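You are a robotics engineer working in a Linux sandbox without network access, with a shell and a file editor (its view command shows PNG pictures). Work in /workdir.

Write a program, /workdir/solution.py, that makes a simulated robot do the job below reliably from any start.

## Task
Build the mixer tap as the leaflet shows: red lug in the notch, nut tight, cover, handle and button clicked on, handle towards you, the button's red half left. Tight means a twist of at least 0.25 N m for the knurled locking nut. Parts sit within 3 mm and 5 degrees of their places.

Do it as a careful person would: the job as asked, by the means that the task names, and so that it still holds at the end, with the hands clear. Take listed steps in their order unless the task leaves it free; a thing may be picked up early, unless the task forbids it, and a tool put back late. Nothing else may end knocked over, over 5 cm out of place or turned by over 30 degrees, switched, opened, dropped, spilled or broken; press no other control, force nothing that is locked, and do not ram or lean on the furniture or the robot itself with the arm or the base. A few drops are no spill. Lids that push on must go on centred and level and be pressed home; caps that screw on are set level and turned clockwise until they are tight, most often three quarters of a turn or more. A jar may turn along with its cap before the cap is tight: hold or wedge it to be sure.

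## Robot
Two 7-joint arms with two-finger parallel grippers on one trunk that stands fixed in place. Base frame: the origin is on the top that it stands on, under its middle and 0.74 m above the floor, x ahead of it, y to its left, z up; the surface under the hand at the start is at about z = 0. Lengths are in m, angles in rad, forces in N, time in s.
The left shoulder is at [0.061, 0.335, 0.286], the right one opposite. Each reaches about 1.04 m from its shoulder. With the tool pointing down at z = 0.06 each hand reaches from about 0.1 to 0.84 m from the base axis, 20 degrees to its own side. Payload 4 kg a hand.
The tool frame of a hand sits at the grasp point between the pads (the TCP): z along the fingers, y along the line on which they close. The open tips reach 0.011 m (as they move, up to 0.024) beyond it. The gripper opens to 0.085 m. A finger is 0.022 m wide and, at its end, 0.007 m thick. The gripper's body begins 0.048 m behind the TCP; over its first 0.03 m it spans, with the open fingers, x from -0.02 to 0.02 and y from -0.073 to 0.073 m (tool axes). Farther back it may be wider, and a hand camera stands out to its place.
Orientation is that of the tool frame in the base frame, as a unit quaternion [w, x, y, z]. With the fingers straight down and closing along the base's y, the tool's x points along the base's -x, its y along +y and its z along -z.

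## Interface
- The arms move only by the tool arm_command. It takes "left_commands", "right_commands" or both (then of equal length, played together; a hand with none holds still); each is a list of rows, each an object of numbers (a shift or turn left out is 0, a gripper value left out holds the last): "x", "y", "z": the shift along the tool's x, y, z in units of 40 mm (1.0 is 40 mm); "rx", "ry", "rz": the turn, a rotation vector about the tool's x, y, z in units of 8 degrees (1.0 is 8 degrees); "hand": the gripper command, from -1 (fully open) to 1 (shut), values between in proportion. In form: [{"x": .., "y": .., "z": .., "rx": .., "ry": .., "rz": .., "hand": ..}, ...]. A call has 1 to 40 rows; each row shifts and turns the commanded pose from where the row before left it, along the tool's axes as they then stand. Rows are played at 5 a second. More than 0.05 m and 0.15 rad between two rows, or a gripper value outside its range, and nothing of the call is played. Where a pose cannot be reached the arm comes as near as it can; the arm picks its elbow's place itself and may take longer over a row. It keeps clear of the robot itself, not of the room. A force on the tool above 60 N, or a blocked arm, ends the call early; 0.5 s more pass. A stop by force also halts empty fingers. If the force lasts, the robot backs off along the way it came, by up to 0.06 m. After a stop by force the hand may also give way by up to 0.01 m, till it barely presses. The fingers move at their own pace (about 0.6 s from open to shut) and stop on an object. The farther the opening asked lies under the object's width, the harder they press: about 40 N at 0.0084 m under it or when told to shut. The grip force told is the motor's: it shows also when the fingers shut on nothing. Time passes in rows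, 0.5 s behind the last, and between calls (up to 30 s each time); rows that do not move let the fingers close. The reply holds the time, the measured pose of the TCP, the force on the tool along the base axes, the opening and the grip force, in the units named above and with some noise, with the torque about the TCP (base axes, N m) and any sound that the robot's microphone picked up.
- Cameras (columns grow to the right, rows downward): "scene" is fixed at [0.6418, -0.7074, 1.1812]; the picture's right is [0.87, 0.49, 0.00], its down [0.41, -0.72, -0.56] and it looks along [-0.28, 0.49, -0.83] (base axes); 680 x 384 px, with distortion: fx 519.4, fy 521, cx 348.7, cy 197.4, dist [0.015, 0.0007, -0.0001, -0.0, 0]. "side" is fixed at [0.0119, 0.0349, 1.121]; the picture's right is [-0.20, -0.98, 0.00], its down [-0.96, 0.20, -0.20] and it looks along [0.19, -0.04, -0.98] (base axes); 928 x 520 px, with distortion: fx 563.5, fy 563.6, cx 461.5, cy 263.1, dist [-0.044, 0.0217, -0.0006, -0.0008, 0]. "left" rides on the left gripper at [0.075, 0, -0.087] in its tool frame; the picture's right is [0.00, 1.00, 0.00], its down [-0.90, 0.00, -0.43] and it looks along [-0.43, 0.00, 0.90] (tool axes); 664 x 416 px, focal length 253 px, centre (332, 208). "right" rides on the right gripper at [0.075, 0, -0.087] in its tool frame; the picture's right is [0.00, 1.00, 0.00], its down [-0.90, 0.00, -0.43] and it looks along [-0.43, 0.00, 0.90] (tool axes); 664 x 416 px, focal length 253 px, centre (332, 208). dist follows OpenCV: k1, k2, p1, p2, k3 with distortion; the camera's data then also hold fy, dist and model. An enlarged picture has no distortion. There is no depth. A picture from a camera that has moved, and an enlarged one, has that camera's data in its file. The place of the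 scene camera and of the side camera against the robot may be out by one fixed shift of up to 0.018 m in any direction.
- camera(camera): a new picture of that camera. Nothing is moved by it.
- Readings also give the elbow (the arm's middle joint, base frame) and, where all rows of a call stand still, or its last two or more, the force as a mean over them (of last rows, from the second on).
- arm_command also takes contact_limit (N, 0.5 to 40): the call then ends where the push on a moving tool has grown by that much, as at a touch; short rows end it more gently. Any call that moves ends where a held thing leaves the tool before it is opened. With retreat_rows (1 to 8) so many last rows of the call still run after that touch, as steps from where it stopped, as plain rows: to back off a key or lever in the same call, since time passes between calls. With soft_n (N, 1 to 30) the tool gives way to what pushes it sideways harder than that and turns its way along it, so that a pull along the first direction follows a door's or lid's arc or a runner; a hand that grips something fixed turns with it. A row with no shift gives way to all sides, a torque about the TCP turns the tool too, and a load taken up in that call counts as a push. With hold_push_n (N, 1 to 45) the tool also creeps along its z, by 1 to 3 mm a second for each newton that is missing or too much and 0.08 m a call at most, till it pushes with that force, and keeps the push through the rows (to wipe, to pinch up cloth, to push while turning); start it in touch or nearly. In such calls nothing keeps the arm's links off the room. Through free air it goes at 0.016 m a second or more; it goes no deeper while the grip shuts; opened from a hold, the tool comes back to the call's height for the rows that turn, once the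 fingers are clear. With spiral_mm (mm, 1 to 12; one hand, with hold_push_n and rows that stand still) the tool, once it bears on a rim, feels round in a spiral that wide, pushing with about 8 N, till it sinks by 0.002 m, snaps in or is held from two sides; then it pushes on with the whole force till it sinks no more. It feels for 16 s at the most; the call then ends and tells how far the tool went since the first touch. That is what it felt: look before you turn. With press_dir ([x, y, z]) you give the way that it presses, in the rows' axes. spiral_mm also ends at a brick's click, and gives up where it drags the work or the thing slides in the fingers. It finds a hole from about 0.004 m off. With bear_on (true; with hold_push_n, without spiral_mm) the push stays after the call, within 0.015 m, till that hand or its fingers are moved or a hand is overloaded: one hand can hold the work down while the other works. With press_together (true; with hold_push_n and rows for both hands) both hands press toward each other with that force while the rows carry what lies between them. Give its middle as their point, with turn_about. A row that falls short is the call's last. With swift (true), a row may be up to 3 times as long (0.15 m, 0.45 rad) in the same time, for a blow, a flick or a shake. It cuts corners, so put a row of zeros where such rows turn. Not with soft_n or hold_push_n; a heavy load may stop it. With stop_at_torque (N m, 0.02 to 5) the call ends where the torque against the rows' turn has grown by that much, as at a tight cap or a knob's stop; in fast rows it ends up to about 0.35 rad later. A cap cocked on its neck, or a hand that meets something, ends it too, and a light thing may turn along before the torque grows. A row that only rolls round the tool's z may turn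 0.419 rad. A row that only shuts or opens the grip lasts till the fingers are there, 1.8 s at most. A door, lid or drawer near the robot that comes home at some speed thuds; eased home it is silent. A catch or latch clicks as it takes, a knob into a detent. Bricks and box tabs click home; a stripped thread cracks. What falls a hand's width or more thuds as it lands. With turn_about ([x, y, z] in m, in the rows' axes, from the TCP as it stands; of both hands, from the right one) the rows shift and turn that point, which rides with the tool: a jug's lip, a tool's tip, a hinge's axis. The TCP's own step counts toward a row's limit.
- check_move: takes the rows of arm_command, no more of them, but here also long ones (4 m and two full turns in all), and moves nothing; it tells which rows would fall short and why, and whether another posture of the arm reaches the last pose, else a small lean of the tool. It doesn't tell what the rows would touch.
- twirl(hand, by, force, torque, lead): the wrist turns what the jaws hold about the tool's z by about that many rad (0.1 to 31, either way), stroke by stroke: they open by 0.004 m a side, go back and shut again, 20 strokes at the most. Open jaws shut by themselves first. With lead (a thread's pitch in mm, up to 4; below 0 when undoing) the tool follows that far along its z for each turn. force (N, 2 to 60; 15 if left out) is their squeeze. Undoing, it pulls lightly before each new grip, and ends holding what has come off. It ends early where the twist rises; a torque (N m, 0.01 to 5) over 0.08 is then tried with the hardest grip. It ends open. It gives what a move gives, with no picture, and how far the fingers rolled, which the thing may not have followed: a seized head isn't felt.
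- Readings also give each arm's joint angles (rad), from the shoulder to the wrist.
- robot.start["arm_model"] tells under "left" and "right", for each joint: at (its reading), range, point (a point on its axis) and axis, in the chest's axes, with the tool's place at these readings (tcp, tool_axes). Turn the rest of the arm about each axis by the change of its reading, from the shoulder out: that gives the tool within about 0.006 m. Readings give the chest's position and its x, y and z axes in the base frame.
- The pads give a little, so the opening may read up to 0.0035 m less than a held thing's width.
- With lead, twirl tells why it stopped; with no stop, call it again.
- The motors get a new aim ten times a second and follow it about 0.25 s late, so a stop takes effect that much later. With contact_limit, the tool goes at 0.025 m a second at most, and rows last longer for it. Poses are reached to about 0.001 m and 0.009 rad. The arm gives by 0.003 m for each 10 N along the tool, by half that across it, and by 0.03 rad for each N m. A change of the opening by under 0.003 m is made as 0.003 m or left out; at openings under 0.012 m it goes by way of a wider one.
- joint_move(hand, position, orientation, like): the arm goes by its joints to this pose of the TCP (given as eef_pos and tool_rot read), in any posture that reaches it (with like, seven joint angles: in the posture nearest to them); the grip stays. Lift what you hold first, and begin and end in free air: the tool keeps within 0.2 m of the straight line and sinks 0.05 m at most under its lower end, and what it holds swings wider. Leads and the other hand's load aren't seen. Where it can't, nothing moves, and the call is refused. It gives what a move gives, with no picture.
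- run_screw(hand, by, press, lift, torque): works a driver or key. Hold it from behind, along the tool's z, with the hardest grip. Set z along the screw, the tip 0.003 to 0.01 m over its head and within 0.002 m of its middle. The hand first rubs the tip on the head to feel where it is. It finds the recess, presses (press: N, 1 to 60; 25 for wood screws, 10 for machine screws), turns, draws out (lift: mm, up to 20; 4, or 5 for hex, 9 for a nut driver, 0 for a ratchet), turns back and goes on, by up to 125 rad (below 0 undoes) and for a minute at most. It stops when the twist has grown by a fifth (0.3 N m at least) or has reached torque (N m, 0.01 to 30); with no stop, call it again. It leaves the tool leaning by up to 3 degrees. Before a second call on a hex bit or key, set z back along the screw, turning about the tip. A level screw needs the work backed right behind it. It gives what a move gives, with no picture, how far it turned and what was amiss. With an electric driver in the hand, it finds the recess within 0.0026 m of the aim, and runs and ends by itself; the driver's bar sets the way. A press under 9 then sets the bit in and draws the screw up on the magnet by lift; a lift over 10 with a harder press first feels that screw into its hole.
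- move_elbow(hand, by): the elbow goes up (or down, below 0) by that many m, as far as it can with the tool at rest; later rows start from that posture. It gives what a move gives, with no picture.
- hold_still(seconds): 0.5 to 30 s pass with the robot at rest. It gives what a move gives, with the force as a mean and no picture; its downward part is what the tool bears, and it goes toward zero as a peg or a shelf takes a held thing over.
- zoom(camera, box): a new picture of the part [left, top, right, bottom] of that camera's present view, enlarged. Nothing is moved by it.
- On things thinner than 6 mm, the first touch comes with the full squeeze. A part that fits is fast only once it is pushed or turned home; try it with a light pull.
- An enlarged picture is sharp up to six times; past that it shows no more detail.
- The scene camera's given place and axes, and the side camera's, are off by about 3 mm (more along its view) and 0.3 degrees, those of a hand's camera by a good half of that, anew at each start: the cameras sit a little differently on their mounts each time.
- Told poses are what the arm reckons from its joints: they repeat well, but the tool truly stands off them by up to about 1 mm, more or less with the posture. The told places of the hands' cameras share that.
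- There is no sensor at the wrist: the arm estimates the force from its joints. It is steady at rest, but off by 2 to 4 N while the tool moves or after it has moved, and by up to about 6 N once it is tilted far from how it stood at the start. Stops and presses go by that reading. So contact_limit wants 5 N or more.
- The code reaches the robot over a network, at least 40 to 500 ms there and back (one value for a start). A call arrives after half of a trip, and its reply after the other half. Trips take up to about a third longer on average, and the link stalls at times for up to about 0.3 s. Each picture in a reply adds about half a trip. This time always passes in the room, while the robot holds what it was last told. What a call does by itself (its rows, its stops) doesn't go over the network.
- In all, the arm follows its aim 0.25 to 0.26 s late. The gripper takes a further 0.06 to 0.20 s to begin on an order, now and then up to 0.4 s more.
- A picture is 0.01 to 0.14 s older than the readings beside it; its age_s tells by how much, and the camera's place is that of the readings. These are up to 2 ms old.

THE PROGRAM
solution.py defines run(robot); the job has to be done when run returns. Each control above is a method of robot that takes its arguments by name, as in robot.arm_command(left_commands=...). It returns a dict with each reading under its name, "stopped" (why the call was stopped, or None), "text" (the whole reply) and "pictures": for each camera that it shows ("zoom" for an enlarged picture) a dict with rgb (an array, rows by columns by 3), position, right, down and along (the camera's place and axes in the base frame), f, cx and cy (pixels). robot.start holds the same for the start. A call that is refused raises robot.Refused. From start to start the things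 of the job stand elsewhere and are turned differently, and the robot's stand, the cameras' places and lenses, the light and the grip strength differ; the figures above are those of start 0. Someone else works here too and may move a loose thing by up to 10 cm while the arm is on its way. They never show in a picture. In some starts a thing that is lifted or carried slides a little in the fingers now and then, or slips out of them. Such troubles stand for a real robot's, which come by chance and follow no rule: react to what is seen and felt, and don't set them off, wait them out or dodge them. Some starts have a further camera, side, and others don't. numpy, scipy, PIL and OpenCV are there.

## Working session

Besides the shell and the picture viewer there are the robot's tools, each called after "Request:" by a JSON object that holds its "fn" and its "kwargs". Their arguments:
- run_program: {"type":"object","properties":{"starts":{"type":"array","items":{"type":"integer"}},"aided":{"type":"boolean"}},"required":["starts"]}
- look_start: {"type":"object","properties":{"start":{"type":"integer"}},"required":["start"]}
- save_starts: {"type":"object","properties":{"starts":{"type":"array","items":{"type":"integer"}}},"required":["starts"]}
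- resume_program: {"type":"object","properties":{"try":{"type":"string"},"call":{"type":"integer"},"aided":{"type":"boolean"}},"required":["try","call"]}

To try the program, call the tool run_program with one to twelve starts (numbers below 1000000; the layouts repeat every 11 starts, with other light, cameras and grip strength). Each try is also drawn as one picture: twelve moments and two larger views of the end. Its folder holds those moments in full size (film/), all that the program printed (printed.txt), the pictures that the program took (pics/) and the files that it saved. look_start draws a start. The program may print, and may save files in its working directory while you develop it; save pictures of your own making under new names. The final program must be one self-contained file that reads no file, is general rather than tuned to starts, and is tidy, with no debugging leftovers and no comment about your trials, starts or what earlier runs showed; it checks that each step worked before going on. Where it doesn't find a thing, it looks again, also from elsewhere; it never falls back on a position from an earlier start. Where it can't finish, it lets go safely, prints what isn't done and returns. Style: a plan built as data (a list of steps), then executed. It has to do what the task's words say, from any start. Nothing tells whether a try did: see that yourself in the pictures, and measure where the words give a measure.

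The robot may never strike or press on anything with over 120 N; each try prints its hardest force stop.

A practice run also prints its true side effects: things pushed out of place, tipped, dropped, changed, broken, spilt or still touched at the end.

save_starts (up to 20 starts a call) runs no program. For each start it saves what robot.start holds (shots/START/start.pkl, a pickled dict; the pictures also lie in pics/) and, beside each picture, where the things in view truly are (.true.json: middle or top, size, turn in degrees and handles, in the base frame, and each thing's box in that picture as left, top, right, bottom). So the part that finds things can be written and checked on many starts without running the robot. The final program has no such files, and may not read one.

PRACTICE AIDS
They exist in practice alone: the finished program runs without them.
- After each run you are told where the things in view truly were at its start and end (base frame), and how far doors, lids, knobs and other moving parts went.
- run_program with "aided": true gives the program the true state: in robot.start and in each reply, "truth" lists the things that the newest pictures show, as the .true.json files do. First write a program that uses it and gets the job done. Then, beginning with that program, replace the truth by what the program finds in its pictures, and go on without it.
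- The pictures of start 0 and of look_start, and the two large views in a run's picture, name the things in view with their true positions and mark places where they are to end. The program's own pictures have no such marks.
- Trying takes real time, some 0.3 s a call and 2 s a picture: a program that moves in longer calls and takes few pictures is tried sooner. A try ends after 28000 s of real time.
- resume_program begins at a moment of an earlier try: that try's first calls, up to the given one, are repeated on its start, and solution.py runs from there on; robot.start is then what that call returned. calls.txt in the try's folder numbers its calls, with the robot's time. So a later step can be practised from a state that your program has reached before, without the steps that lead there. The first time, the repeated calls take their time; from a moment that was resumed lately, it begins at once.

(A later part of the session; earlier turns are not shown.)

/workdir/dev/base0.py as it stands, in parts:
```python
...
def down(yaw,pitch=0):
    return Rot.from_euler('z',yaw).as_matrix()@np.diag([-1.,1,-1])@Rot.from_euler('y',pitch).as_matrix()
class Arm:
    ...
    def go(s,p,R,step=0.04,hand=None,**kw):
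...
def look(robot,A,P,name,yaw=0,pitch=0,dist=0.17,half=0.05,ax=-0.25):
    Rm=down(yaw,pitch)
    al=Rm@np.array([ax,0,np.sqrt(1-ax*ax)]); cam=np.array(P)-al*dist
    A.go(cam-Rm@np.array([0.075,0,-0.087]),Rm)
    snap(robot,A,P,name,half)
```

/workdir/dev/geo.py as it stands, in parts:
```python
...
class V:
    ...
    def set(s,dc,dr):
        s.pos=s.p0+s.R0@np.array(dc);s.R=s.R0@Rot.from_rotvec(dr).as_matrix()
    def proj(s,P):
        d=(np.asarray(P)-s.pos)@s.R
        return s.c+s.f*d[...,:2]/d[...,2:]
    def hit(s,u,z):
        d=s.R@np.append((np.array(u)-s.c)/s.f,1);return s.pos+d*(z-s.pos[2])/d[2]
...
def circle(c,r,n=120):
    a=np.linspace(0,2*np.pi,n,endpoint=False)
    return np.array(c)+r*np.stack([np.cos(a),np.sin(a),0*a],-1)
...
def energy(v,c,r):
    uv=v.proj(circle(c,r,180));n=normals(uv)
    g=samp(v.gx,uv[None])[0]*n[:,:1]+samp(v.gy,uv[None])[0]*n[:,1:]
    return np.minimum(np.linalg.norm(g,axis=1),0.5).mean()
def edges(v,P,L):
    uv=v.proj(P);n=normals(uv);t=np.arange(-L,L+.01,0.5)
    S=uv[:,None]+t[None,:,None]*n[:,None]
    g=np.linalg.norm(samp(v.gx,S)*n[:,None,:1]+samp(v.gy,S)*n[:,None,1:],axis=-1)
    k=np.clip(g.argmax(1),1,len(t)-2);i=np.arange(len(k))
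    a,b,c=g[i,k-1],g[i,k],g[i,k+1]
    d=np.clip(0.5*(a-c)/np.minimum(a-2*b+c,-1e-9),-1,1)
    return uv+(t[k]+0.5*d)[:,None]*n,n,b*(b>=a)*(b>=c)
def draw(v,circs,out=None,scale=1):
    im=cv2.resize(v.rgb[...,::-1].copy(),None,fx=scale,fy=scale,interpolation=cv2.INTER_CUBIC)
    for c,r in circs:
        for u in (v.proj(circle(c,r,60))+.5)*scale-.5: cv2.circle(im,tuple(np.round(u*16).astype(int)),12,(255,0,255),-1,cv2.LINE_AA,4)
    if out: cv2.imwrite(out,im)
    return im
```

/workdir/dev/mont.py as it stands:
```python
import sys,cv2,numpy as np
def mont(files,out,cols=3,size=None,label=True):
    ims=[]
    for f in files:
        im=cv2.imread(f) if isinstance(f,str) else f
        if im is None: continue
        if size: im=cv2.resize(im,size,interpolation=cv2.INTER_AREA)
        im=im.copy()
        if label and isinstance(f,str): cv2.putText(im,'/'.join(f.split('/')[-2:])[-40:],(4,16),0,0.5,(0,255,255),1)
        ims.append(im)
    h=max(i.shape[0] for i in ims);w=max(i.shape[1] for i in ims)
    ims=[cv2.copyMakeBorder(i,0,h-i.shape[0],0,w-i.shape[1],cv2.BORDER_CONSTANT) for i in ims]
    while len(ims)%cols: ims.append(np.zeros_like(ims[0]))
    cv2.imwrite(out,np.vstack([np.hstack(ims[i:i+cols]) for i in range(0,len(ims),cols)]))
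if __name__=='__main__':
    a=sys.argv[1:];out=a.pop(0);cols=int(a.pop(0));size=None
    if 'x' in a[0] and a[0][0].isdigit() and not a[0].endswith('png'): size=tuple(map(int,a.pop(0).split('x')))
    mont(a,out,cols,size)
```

View /workdir/my/m.png

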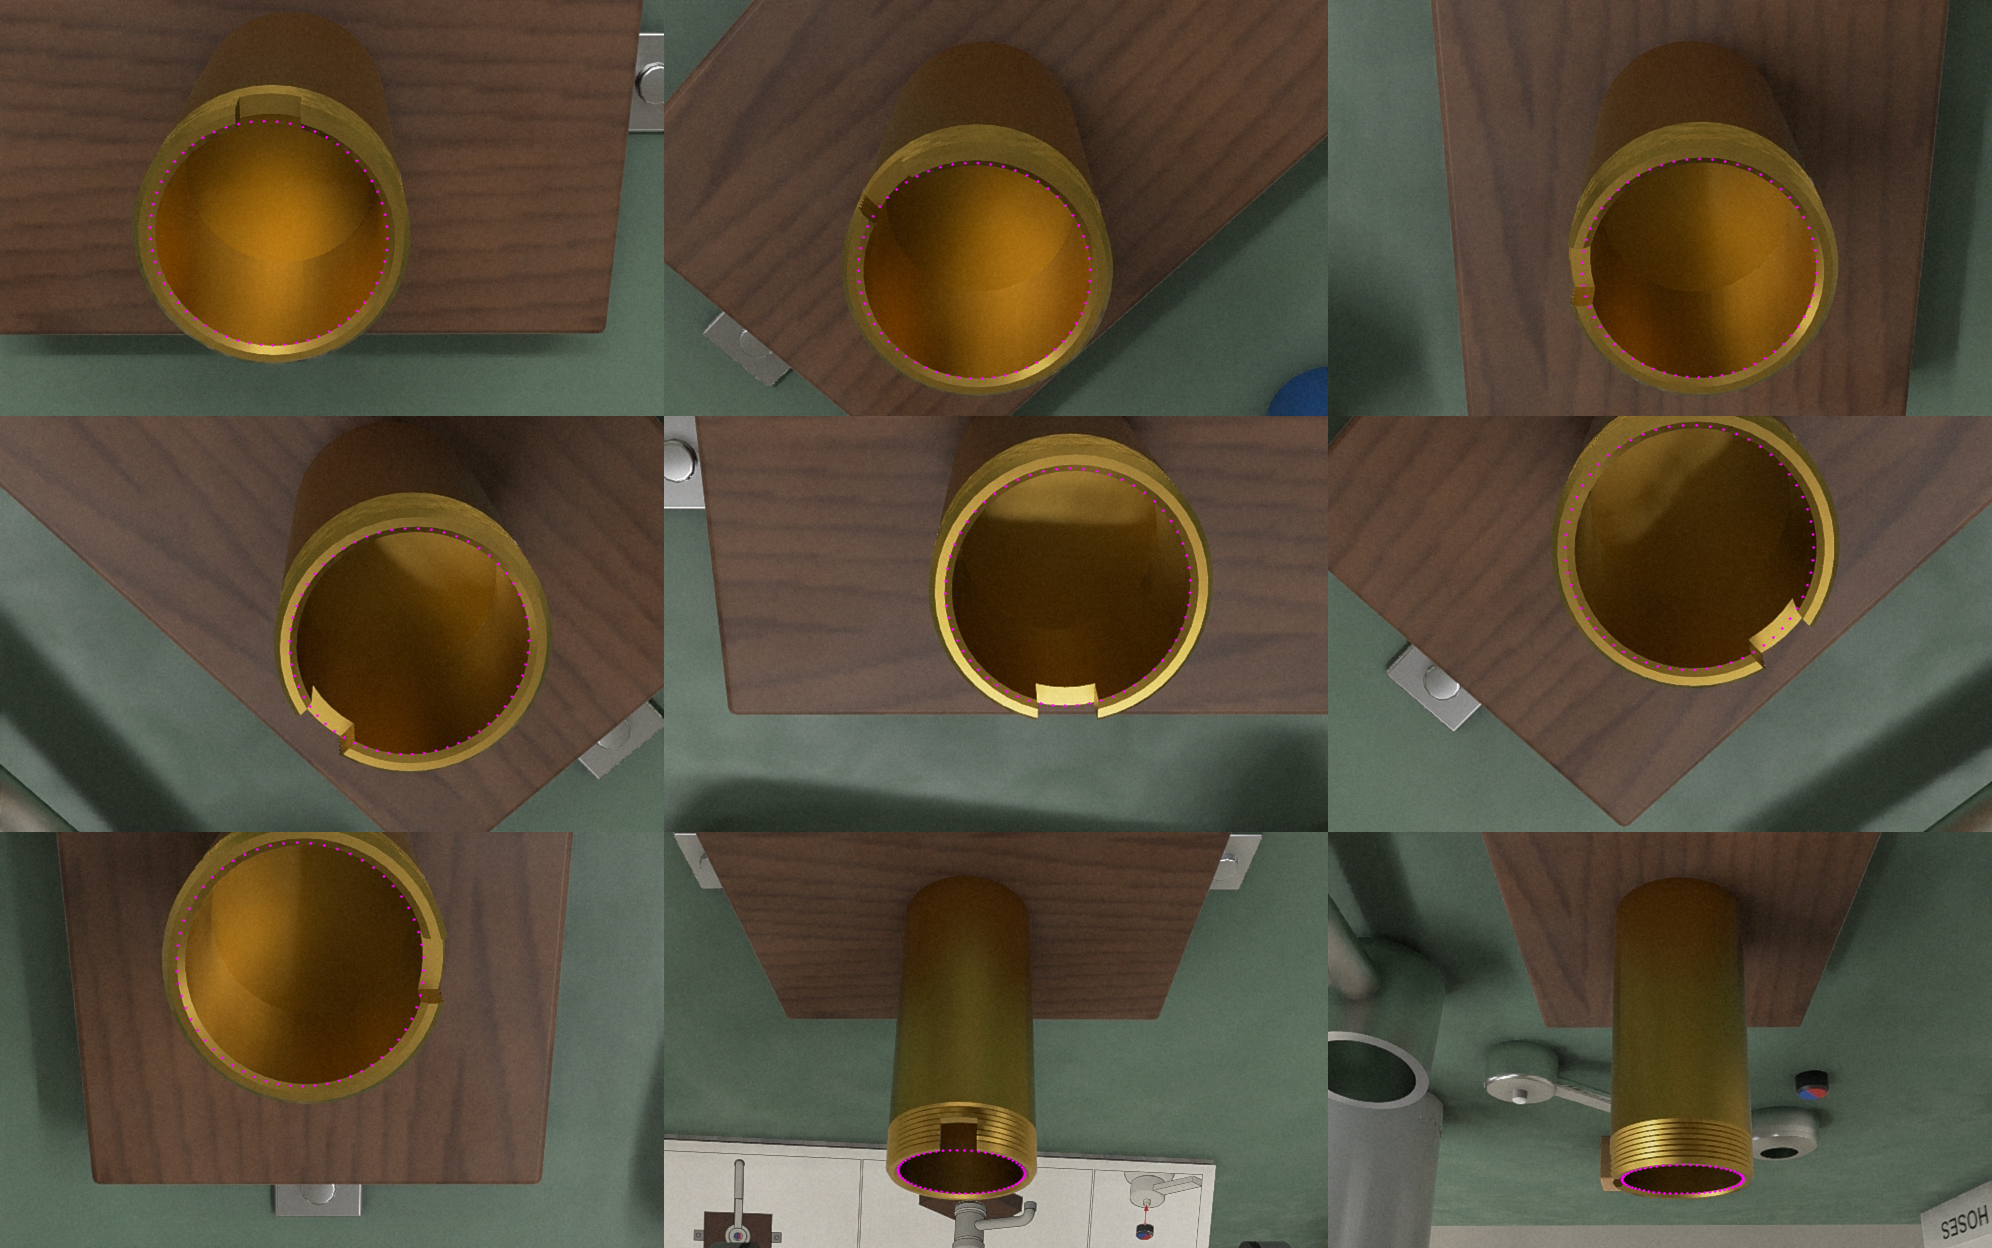

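```bash
cd /workdir && cat > dev/e3.py <<'E'
def run(robot):
    R=Arm(robot,'right');L=Arm(robot,'left')
    L.go([0.35,0.62,0.35],down(0))
    def series(P,name,half,views):
        for i,(yaw,pitch,dist,ax) in enumerate(views):
            look(robot,R,P,f'{name}_{i}',yaw=np.radians(yaw),pitch=pitch,dist=dist,half=half,ax=ax)
        R.go(R.cp+[0,0,0.3-R.cp[2]],down(np.radians(views[-1][0])))
    def over(P,yaw): R.go([P[0],P[1],0.3],down(np.radians(yaw)))
    std=lambda y:[(y,0,0.28,-0.2),(y,0,0.2,-0.2),(y,0,0.145,-0.2),(y,0,0.17,-0.55),(y,-0.6,0.17,-0.4)]
    P=[0.342,-0.294,0.011];over(P,0)
    series(P,'button',0.02,[(0,0,0.3,-0.1),(0,0,0.15,-0.1),(0,0,0.25,-0.55),(0,0,0.17,-0.55),(-90,0,0.17,-0.55),(-90,0,0.15,-0.1),(-90,0,0.3,-0.1),(-90,-0.6,0.17,-0.4),(-90,0,0.25,-0.55),(-180,0,0.25,-0.2),(-180,0,0.17,-0.55),(-180,0,0.15,-0.4)])
    P=[0.334,-0.371,0.02];over(P,-90);series(P,'dome',0.035,std(-90))
    P=[0.172,-0.285,0.028];over([0.3,-0.2],-90);series(P,'handle',0.035,[(-90,-0.4,0.28,-0.1),(-90,-0.6,0.22,-0.3),(-90,-0.7,0.2,-0.3)])
    P=[0.2563,-0.1,0.12];over(P,-90);series(P,'body',0.028,std(-90))
    over(P,-180);series(P,'bodyb',0.028,std(-180))
    P=[0.385,-0.094,0.06];over(P,-90);series(P,'cart',0.04,[(-90,0,0.28,-0.2),(-90,0,0.2,-0.2),(-90,0,0.16,-0.2),(-90,0,0.19,-0.55),(-90,-0.6,0.19,-0.4)])
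    P=[0.125,-0.17,0.05];over([0.2,-0.1],-90);series(P,'spout',0.04,[(-90,-0.3,0.3,-0.1),(-90,-0.3,0.22,-0.3)])
    for name,P in (('slide',[0.262,0.109,0.018]),('plinth',[0.454,0.182,0.013]),('gasket',[0.3,0.277,0.018]),('nut',[0.179,0.221,0.015])):
        y=-90 if name!='nut' else -180
        over(P,y);series(P,name,0.034,std(y))
E
cat dev/base0.py dev/e3.py > solution.py
```

```text
(no output)
```

Request:
{"fn": "run_program", "kwargs": {"starts": [0]}}

```text
start 0: the program ran to its end; ended at 161 s after 137 calls; force stops 0; side effects: none; picture: runs/006_start0/film.png
truly, at the start (base frame, m): base gasket middle [0.3, 0.277, 0.016], turned -103.0 degrees; plinth ring middle [0.454, 0.182, 0.007], turned -124.0 degrees; slide ring middle [0.281, 0.193, 0.016], turned -103.0 degrees; swivel spout middle [0.135, -0.094, 0.025], turned 175.0 degrees; slide ring middle [0.262, 0.109, 0.016], turned -103.0 degrees; valve cartridge middle [0.385, -0.094, 0.036], turned 128.0 degrees; knurled locking nut middle [0.179, 0.221, 0.008], turned -7.0 degrees; dome cover middle [0.334, -0.371, 0.012], turned 140.0 degrees; tap handle middle [0.205, -0.274, 0.017], turned 72.0 degrees; hot and cold button middle [0.342, -0.294, 0.006], turned -140.0 degrees; tap carton middle [0.63, 0.37, 0.035], turned -86.0 degrees; mixer tap leaflet middle [0.596, -0.152, 0.133], turned -97.0 degrees; ring rest middle [0.281, 0.193, 0.007], turned -103.0 degrees
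truly, at the end (base frame, m): base gasket middle [0.3, 0.277, 0.016], turned -103.0 degrees; plinth ring middle [0.454, 0.182, 0.007], turned -124.0 degrees; slide ring middle [0.281, 0.193, 0.016], turned -103.0 degrees; swivel spout middle [0.135, -0.094, 0.025], turned 175.0 degrees; slide ring middle [0.262, 0.109, 0.016], turned -103.0 degrees; valve cartridge middle [0.385, -0.094, 0.036], turned 128.0 degrees; knurled locking nut middle [0.179, 0.221, 0.008], turned -7.0 degrees; dome cover middle [0.334, -0.371, 0.012], turned 140.0 degrees; tap handle middle [0.205, -0.274, 0.017], turned 72.0 degrees; hot and cold button middle [0.342, -0.294, 0.006], turned -140.0 degrees; ring rest middle [0.281, 0.193, 0.007], turned -103.0 degrees
-0.32 -0.49  0.16] q [ 0.97   1.108  1.215  0.038 -1.185  2.023  0.642] F [0.2, -0.2, -1.9]

go right [0.3   0.277 0.3  ] err mm [ 1.2 -1.1  0.6] 5 None 132.7 ang [ 0.16  0.32 -0.16] q [ 1.347  1.037  1.204  0.326 -1.059  1.96   0.555] F [-0.1, -0.4, -0.7]
go right [0.3    0.258  0.2053] err mm [ 0.5    -0.1     0.5571] 3 None 134.9 ang [ 0.16  0.32 -0.16] q [ 1.559  1.063  1.257  0.857 -0.995  1.682  0.822] F [0.4, -0.1, -0.3]
go right [0.3   0.242 0.127] err mm [-0.1     0.4    -0.1592] 3 None 136.6 ang [ 0.16  0.32 -0.16] q [ 1.621  1.126  1.232  1.082 -1.028  1.506  0.939] F [1.1, -0.1, -1.3]
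go right [0.3    0.231  0.0731] err mm [-0.4     0.7     0.5296] 2 None 138.2 ang [ 0.16  0.32 -0.16] q [ 1.646  1.187  1.222  1.192 -1.086  1.412  1.012] F [0.6, -0.8, -0.7]
go right [0.3    0.2955 0.073 ] err mm [-1.     0.4    0.322] 2 None 139.7 ang [ 0.08 -0.08 -0.16] q [ 1.546  1.269  1.204  0.836 -1.103  1.518  0.791] F [0.0, -0.5, -1.3]
go right [0.3    0.3101 0.0787] err mm [ -0.8    -11.2743  -3.9418] 5 None 142.1 ang [ 0.03 23.1  -0.18] q [ 1.264  1.422  1.208  0.042 -1.133  1.888  0.367] F [-0.6, -0.2, -1.1]

go right [0.2992 0.2988 0.3   ] err mm [ -1.   -1.3 -37.5] 6 None 145.4 ang [-0.41 -1.38  0.  ] q [ 1.243  1.15   1.29   0.038 -1.257  2.002  0.375] F [0.4, 0.8, -1.7]

go right [0.179 0.221 0.3  ] err mm [-0.8 -0.2  0.8] 12 None 148.6 ang [ 0.23 -0.23  0.34] q [ 1.864  0.892  1.408  1.016 -0.913  1.796 -0.834] F [0.8, -0.1, -1.1]
go right [0.16   0.221  0.2023] err mm [-0.7     0.      0.1571] 3 None 150.4 ang [ 0.   -0.34  0.23] q [ 1.869  0.829  1.014  1.255 -0.689  1.412 -0.915] F [0.0, 0.2, 0.1]
go right [0.144 0.221 0.124] err mm [ 0.1    -0.7    -0.0592] 3 None 152.2 ang [ 0.   -0.23  0.23] q [ 1.847  0.864  0.834  1.379 -0.658  1.187 -0.944] F [1.3, -0.4, 0.4]
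go right [0.133  0.221  0.0701] err mm [-1.      0.2     0.3296] 2 None 153.8 ang [ 0.   -0.23  0.23] q [ 1.812  0.904  0.702  1.429 -0.634  1.04  -0.977] F [1.3, -0.3, 0.0]
go right [0.1975 0.221  0.07  ] err mm [-1.    -0.4    0.322] 2 None 155.3 ang [ 0.   -0.34  0.11] q [ 1.677  0.92   0.682  1.379 -0.62   1.061 -0.887] F [0.8, -0.5, 0.0]
go right [0.2121 0.221  0.0757] err mm [-1.0743 -0.1     0.0582] 5 None 157.7 ang [-0.08 -0.28  0.14] q [ 1.213  1.091  0.433  1.04  -0.85   1.546 -0.686] F [0.1, 0.0, 0.2]
go right [0.2121 0.221  0.3   ] err mm [ 0.4257 -1.     -0.4   ] 6 None 160.8 ang [ 0.23 -0.34  0.34] q [ 1.599  0.703  0.702  0.969 -0.438  1.595 -1.042] F [0.3, 0.0, -0.5]
```

```bash
cd /workdir && grep -E "^go" runs/006_start0/printed.txt | cut -c1-150 | head -75 | tail -72 | awk 'NR%3==0'; cat > /tmp/a.py <<'E'
import sys;sys.path.insert(0,'dev')
from geo import *
from mont import mont
S=pickle.load(open('runs/006_start0/views.pkl','rb'))
vs=[V(S[f'button_{i}']) for i in range(12)]
E=[]
for v in vs:
    a=v.rgb.astype(np.float32)+10
    s=np.maximum(a[...,0],a[...,2])/a[...,1]
    m=(cv2.GaussianBlur(s,(0,0),1)>1.35).astype(np.uint8)
    m=cv2.morphologyEx(m,cv2.MORPH_CLOSE,np.ones((7,7)))
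    c=max(cv2.findContours(m,0,1)[0],key=cv2.contourArea)[:,0].astype(float)
    E.append(c)
def res(x):
    o=[]
    for v,e in zip(vs,E):
        v.set(x[4:7],x[7:10]);P=np.array([v.hit(u,x[2]) for u in e[::8]]);o.append((np.linalg.norm(P-x[:3],axis=1)-x[3])/0.0002)
    return np.r_[np.hstack(o),x[4:7]/0.002,x[7:10]/0.003]
x=least_squares(res,np.r_[0.342,-0.294,0.011,0.008,np.zeros(6)],loss='soft_l1',x_scale=0.001).x;print(x*1000)
for L in (6,4):
    E=[edges(v,circle(x[:3],x[3]),L) for v in vs]
    def res(x):
        o=[]
        for v,(e,n,w) in zip(vs,E):
            v.set(x[4:7],x[7:10]);o.append(((v.proj(circle(x[:3],x[3]))-e)*n).sum(1)*np.minimum(w/0.3,1)*np.linalg.norm(v.pos-x[:3])/v.f/1e-4)
        return np.r_[np.hstack(o),x[4:7]/0.002,x[7:10]/0.003]
    x=least_squares(res,x,loss='soft_l1',x_scale=0.001).x;print(x*1000,np.median(np.abs(res(x))))
np.save('my/cal0.npy',x[4:])
for v in vs:
    y=x[:3].copy()
    for L in (6,3):
        e,n,w=edges(v,circle(y,x[3]),L)
        y=least_squares(lambda y:((v.proj(circle(y,x[3]))-e)*n).sum(1)*np.minimum(w/0.3,1),y,loss='soft_l1',x_scale=0.001).x
    print((y-x[:3])*1000,(v.hit(v.proj(y),x[2])-x[:3])*1000,v.f)
mont([draw(v,[(x[:3],x[3])]) for v in vs],'my/m.png',4,(498,312))
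E
python3 /tmp/a.py
```

```text
go right [ 0.3235 -0.294   0.066 ] err mm [-0.6    0.     0.122] 2 None 11.5 ang [0.   0.34 0.11] q [-0.094  0.426 -0.286  2.4    0.337  0.356  2.655]
go right [ 0.342  -0.339   0.2225] err mm [-0.6     0.1     1.0038] 4 None 18.5 ang [-0.    0.16 -0.08] q [ 0.126  0.042  0.173  2.114 -0.01   0.988  
go right [ 0.317  -0.294   0.1689] err mm [-0.8   -0.2   -0.449] 12 None 26.3 ang [ 0.11 -0.11  0.  ] q [ 0.541  0.094  0.447  2.29  -0.063  0.77  -0.
go right [ 0.327 -0.294  0.3  ] err mm [-0.5 -0.1 -0.2] 6 None 31.6 ang [0.23 0.11 0.  ] q [ 0.574 -0.094  0.41   1.967  0.035  1.258 -0.176] F [0.3, 
go right [ 0.334 -0.406  0.129] err mm [-0.4     0.1     0.6408] 3 None 37.8 ang [0.16 0.16 0.16] q [ 0.375  0.295  0.803  2.293 -0.344  0.674  2.248]
go right [ 0.334  -0.3379  0.0807] err mm [0.     0.5257 0.5582] 5 None 42.9 ang [-0.23 -0.01 -0.18] q [ 1.295  0.86   1.119  2.299 -0.321  0.599  1.5
go right [ 0.172  -0.2537  0.2228] err mm [-1.1    -0.0213  0.5253] 4 None 48.8 ang [-0.16 -0.08  0.03] q [ 2.311  0.799  2.124  2.321 -0.264  1.326  
go right [ 0.172  -0.2296  0.3   ] err mm [-0.4     0.2107  0.9   ] 5 None 57.4 ang [-0.08  0.24  0.  ] q [ 2.173 -0.681  0.606  2.182  0.37   1.545 -
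go right [ 0.2563 -0.135   0.229 ] err mm [-0.6     0.8     0.8408] 3 None 61.5 ang [0. 0. 0.] q [ 2.592 -0.508  1.367  2.135  0.541  1.178  0.091] F 
go right [ 0.2563 -0.0669  0.1807] err mm [ -0.9    -12.3743  -4.6418] 5 None 66.0 ang [-0.02 31.13 -0.08] q [ 3.058 -0.665  1.665  2.096  0.745  1.16
go right [ 0.2373 -0.1     0.3073] err mm [0.4    0.4    0.3571] 1 None 72.1 ang [-0.23 -0.   -0.11] q [ 2.288 -0.173  1.222  1.909  0.169  1.299 -1.1
go right [ 0.2748 -0.1     0.175 ] err mm [ 0.3   -0.4    0.122] 2 None 76.9 ang [-0.23 -0.11 -0.11] q [ 1.737  0.34   1.173  2.14  -0.398  0.909 -0.3
go right [ 0.385 -0.094  0.3  ] err mm [0.9 0.  0.5] 12 None 84.7 ang [ 0.24 -0.41 -0.16] q [ 1.264  0.297  0.853  1.62  -0.223  1.335  1.194] F [-0.1
go right [ 0.385  -0.137   0.1298] err mm [ 0.3    -0.2     1.4327] 1 None 89.1 ang [ 0.24 -0.4   0.08] q [ 1.079  0.478  0.747  2.009 -0.435  0.824  
go right [ 0.385 -0.044  0.3  ] err mm [0.3    0.1729 1.2   ] 5 None 95.0 ang [ 0.08 -0.08 -0.16] q [ 1.318  0.38   0.869  1.525 -0.293  1.374  1.15 ]
go right [ 0.125  -0.1423  0.17  ] err mm [1.1    0.4885 0.5613] 3 None 100.1 ang [ 0.07 -0.31 -0.09] q [ 1.852  0.202  0.606  2.236 -0.019  1.03   0.
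go right [0.262  0.09   0.2053] err mm [ 0.7    -0.1     0.0571] 3 None 105.8 ang [ 0.   -0.16  0.16] q [ 1.592  0.532  0.73   1.609 -0.377  1.148  0.
go right [0.262  0.1275 0.073 ] err mm [0.3   0.    0.122] 2 None 110.7 ang [-0.16 -0.32  0.16] q [ 1.527  0.78   0.611  1.644 -0.538  0.895  0.864] F
go right [0.454 0.182 0.3  ] err mm [ 0.2  1.2 -0.1] 5 None 117.2 ang [ 0.08 -0.4  -0.08] q [ 1.018  0.977  0.646  0.347 -0.546  1.883  0.773] F [-1.0
go right [0.454  0.136  0.0681] err mm [0.3    0.3    0.3296] 2 None 121.9 ang [ 0.16 -0.32 -0.16] q [ 1.147  0.993  0.611  1.169 -0.553  1.143  1.044
go right [0.4545 0.2059 0.3   ] err mm [ -1.4  -0.5 -10.2] 6 None 130.1 ang [-0.32 -0.49  0.16] q [ 0.97   1.108  1.215  0.038 -1.185  2.023  0.642] F
go right [0.3   0.242 0.127] err mm [-0.1     0.4    -0.1592] 3 None 136.6 ang [ 0.16  0.32 -0.16] q [ 1.621  1.126  1.232  1.082 -1.028  1.506  0.939
go right [0.3    0.3101 0.0787] err mm [ -0.8    -11.2743  -3.9418] 5 None 142.1 ang [ 0.03 23.1  -0.18] q [ 1.264  1.422  1.208  0.042 -1.133  1.888 
go right [0.16   0.221  0.2023] err mm [-0.7     0.      0.1571] 3 None 150.4 ang [ 0.   -0.34  0.23] q [ 1.869  0.829  1.014  1.255 -0.689  1.412 -0.
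[ 342.3762 -293.7525   11.8287    8.3002   -0.885    -0.8386    1.1405   -0.1185    1.1364    0.5856]
[ 342.3434 -293.7731   12.1481    8.2527   -0.902    -0.742     1.0044    0.0418    1.3487    0.3877] 1.1753044328897344
[ 342.3491 -293.7704   12.1459    8.2457   -0.9104   -0.7393    1.0522    0.1397    1.3996    0.4196] 1.0430867281226375
[-0.2553  0.1745 -0.3643] [-0.2927  0.1732 -0.    ] 2919.9
[ 0.1553 -0.1878  0.0132] [ 0.1567 -0.1878 -0.    ] 1459.0
[-0.2385  0.0113 -0.3099] [-0.4456  0.0098 -0.    ] 2563.8
[ 0.1181 -0.0501  0.2463] [ 0.2832 -0.0491 -0.    ] 1747.7
[ 0.0328 -0.0986 -0.3078] [ 0.0311  0.1063 -0.    ] 1751.9
[ 0.0576  0.0924 -0.1703] [ 0.0565  0.1093 -0.    ] 1471.8
[-0.0507 -0.0396  0.002 ] [-0.0507 -0.0398 -0.    ] 2943.5
[ 0.285  -0.0608 -0.0385] [0.2841 0.0025 0.    ] 1766.1
[-0.0574 -0.3696 -0.2814] [-0.059  -0.1821 -0.    ] 2563.8
[-0.2311  0.0127  0.141 ] [-0.2602  0.0127 -0.    ] 2502.8
[0.6492 0.103  0.8409] [ 0.083   0.1019 -0.    ] 1723.2
[0.3389 0.0013 0.6376] [ 0.055 -0.001 -0.   ] 1545.8
```

```bash
cd /workdir && cat > /tmp/a.py <<'E'
import sys;sys.path.insert(0,'dev')
from geo import *
from mont import mont
S=pickle.load(open('runs/006_start0/views.pkl','rb'));cal=np.load('my/cal0.npy')
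def vs(n): return [V(p,cal[:3],cal[3:]) for k,p in S.items() if k.split('_')[0] in n]
ims=[]
for n in ('dome','handle','body','cart','spout','slide','plinth','gasket','nut'):
    v=vs([n]);ims+= [v[min(2,len(v)-1)].rgb[...,::-1],v[-1].rgb[...,::-1]]
mont(ims,'my/m.png',4,(498,312))
E
python3 /tmp/a.py
```

```text
(no output)
```

View /workdir/my/m.png

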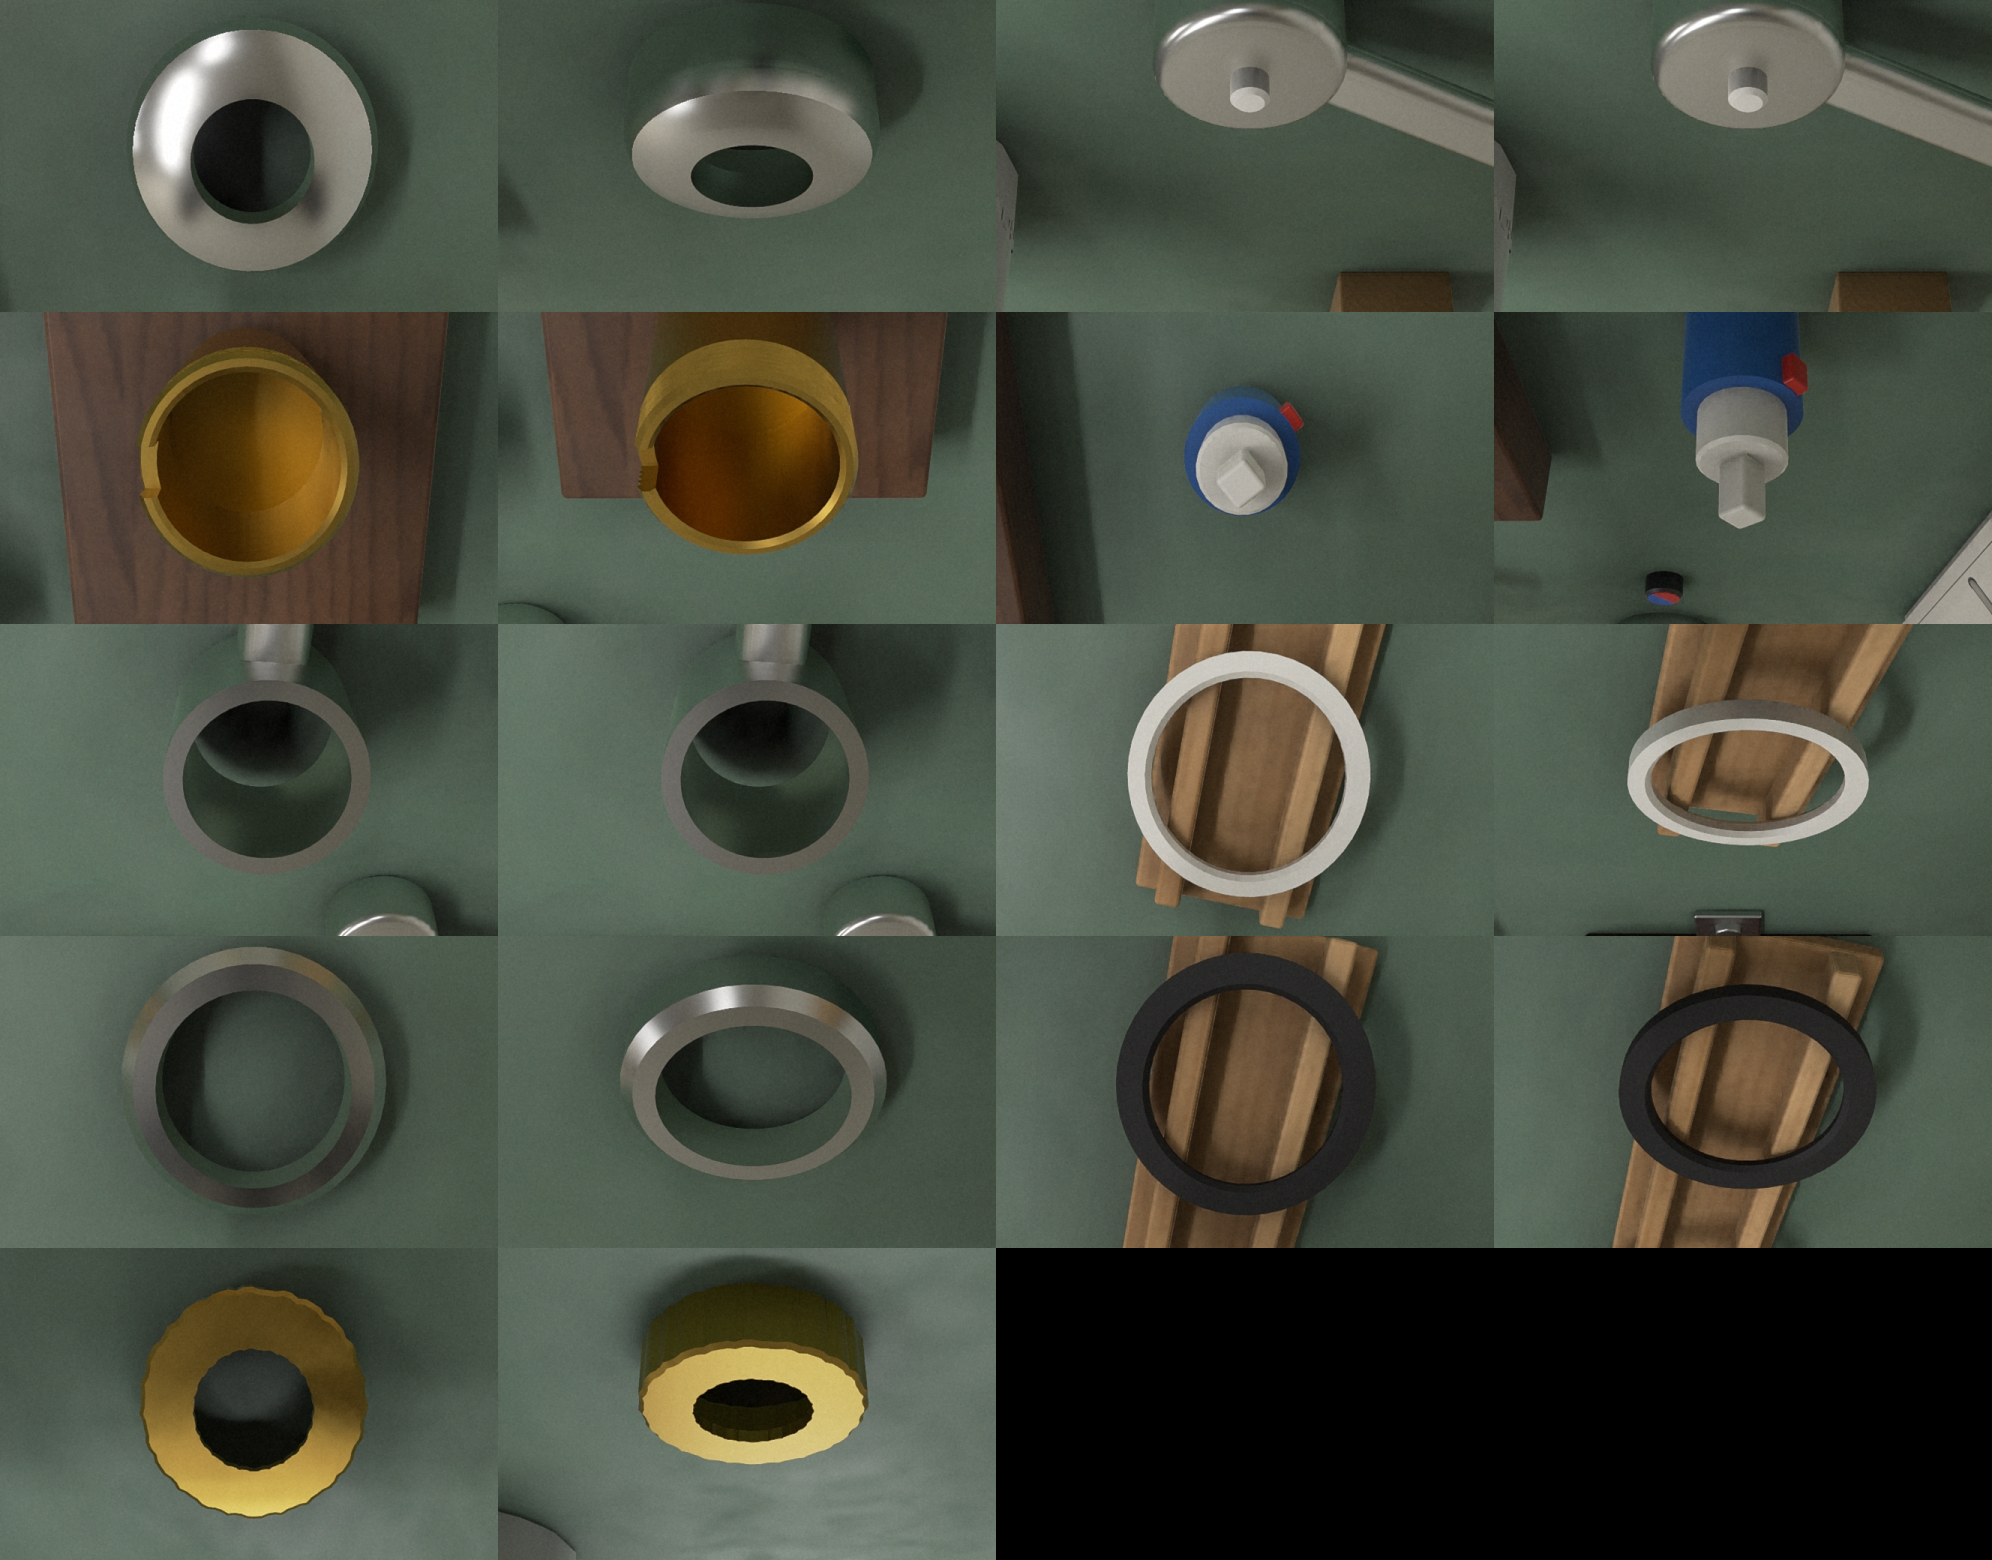

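```bash
cd /workdir && cat > /tmp/a.py <<'E'
import sys;sys.path.insert(0,'dev')
from geo import *
from mont import mont
from scipy import ndimage as ni
S=pickle.load(open('runs/006_start0/views.pkl','rb'));cal=np.load('my/cal0.npy')
def vs(n): return [V(p,cal[:3],cal[3:]) for k,p in S.items() if k.split('_')[0] in n]
init={'dome':([0.334,-0.371],[(0.0255,0.0205),(0.0128,0.0245)]),
'body':([0.2563,-0.0999],[(0.0182,0.120),(0.0166,0.120)]),
'slide':([0.262,0.109],[(0.025,0.0185),(0.0212,0.0185)]),
'plinth':([0.454,0.182],[(0.025,0.013),(0.0203,0.013)]),
'gasket':([0.3,0.277],[(0.027,0.018),(0.0212,0.018)]),
'nut':([0.179,0.221],[(0.0228,0.015),(0.0125,0.015)]),
'cart':([0.385,-0.094],[(0.011,0.056),(0.015,0.04)]),
'button':([0.3423,-0.2938],[(0.0082,0.012)]),
}
ims=[];maps=[]
for name,(c,cs) in init.items():
    v=vs([name,name+'b']);c=np.array(c)
    best=max(((sum(energy(w,[*(c+[dx,dy]),z+dz],r) for w in v[:3] for r,z in cs),dx,dy,dz) for dx in np.arange(-3,3.1,.5)*1e-3 for dy in np.arange(-3,3.1,.5)*1e-3 for dz in np.arange(-2,2.1,1)*1e-3))
    x=np.r_[c+best[1:3],(np.array(cs)+[0,best[3]]).ravel(),np.zeros(3*len(v))];n=len(cs)
    def P(x,i,k): return circle(np.r_[x[:2],x[3+2*k]]+x[2+2*n+3*i:5+2*n+3*i],x[2+2*k])
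    for L in (5,4,3,2,2):
        E=[[edges(w,P(x,i,k),L) for k in range(n)] for i,w in enumerate(v)]
        def res(x):
            return np.r_[np.hstack([((w.proj(P(x,i,k))-E[i][k][0])*E[i][k][1]).sum(1)*np.minimum(E[i][k][2]/0.2,1) for i,w in enumerate(v) for k in range(n)]),x[2+2*n:]/0.0002]
        x=least_squares(res,x,loss='soft_l1',x_scale=0.001).x
    print(name,x[:2+2*n]*1000,'offs',np.abs(x[2+2*n:]).max()*1000)
    for i,w in enumerate(v): w.pos=w.pos-x[2+2*n+3*i:5+2*n+3*i]
    z0=x[3];rs=np.arange(0.003,0.030,0.0001);zs=z0+np.arange(-0.022,0.008,0.0002)
    M=np.array([[np.mean([energy(w,[*x[:2],z],r) for w in (v[2],v[3],v[-1])]) for r in rs] for z in zs[::2]])
    pk=np.argwhere((M==ni.maximum_filter(M,5)))
    pk=sorted(pk,key=lambda p:-M[tuple(p)])[:8]
    print('   ',[(round(rs[j]*1000,1),round((zs[::2][i]-z0)*1000,1),round(float(M[i,j]),2)) for i,j in pk])
    for w in (v[2],v[-1]): ims.append(draw(w,[([*x[:2],x[3+2*k]],x[2+2*k]) for k in range(n)]))
mont(ims,'my/m.png',4,(498,312))
E
time python3 /tmp/a.py | sed 's/np.float64//g'
```

```text
dome [ 334.4655 -369.9386   25.8603   18.2599   12.5603   21.9407] offs 0.3993773933901504
    [((13.2), (7.2), 0.38), ((26.4), (3.2), 0.35), ((28.0), (1.6), 0.24), ((12.6), (4.0), 0.23), ((13.9), (-2.4), 0.23), ((14.9), (-5.6), 0.19), ((16.2), (-10.4), 0.19), ((15.6), (-8.4), 0.18)]
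body [ 255.3417 -100.2314   18.114   118.8056   17.1095  117.7505] offs 0.5248986245145497
    [((17.1), (-0.8), 0.44), ((19.4), (-0.0), 0.42), ((18.1), (-0.0), 0.41), ((20.4), (-1.6), 0.34), ((20.6), (-12.0), 0.33), ((20.8), (-3.2), 0.29), ((18.7), (0.8), 0.26), ((20.7), (-6.4), 0.24)]
slide [261.6621 109.8155  25.2736  19.8584  21.5024  19.8552] offs 3.418459093012258
    [((20.5), (-1.2), 0.41), ((21.6), (-0.0), 0.38), ((25.5), (-0.0), 0.34), ((20.6), (-3.2), 0.31), ((21.4), (-3.6), 0.3), ((19.9), (3.2), 0.28), ((27.0), (-1.2), 0.28), ((19.5), (1.2), 0.25)]
plinth [454.5968 181.8205  25.9903  14.0033  21.1385  13.9846] offs 0.1339560109490474
    [((21.1), (-0.0), 0.48), ((26.0), (-0.0), 0.42), ((29.0), (-2.8), 0.37), ((20.9), (-11.2), 0.34), ((28.1), (-6.0), 0.17), ((22.8), (-17.6), 0.17), ((19.6), (-10.0), 0.16), ((29.2), (-7.6), 0.16)]
gasket [299.1849 277.8646  27.2695  20.0147  21.3469  18.9278] offs 0.3923936364542527
    [((20.4), (-2.0), 0.37), ((21.3), (-1.2), 0.35), ((28.8), (-1.2), 0.27), ((27.4), (-0.0), 0.26), ((28.1), (-0.0), 0.26), ((19.5), (-0.8), 0.26), ((19.1), (-0.4), 0.26), ((19.2), (0.8), 0.25)]
nut [178.9817 220.5157  23.7203  15.9512  13.0484  15.8756] offs 0.2665858547112757
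    [((13.0), (-0.4), 0.5), ((13.1), (-0.0), 0.5), ((24.8), (-1.2), 0.47), ((23.8), (-0.0), 0.46), ((12.9), (-2.8), 0.33), ((24.8), (-15.2), 0.22), ((5.4), (-14.0), 0.21), ((8.0), (3.2), 0.2)]
cart [384.8606 -94.9846  11.3027  56.6479  15.391   42.1366] offs 0.44725707459520436
    [((12.2), (-1.2), 0.38), ((16.5), (-16.4), 0.3), ((12.3), (-16.0), 0.29), ((11.4), (-0.0), 0.27), ((13.1), (-7.6), 0.23), ((16.7), (-20.8), 0.22), ((13.0), (-9.6), 0.22), ((13.7), (-12.0), 0.2)]
button [ 342.3309 -293.7709    8.2398   12.158 ] offs 0.3287378369720414
    [((8.2), (-0.0), 0.5), ((8.3), (-0.0), 0.5), ((8.4), (-0.0), 0.5), ((10.0), (-2.0), 0.47), ((10.0), (-11.6), 0.28), ((5.3), (-9.6), 0.2), ((3.8), (6.8), 0.19), ((4.1), (-7.6), 0.19)]
real	1m27.455s
user	1m32.515s
sys	0m0.391s
```

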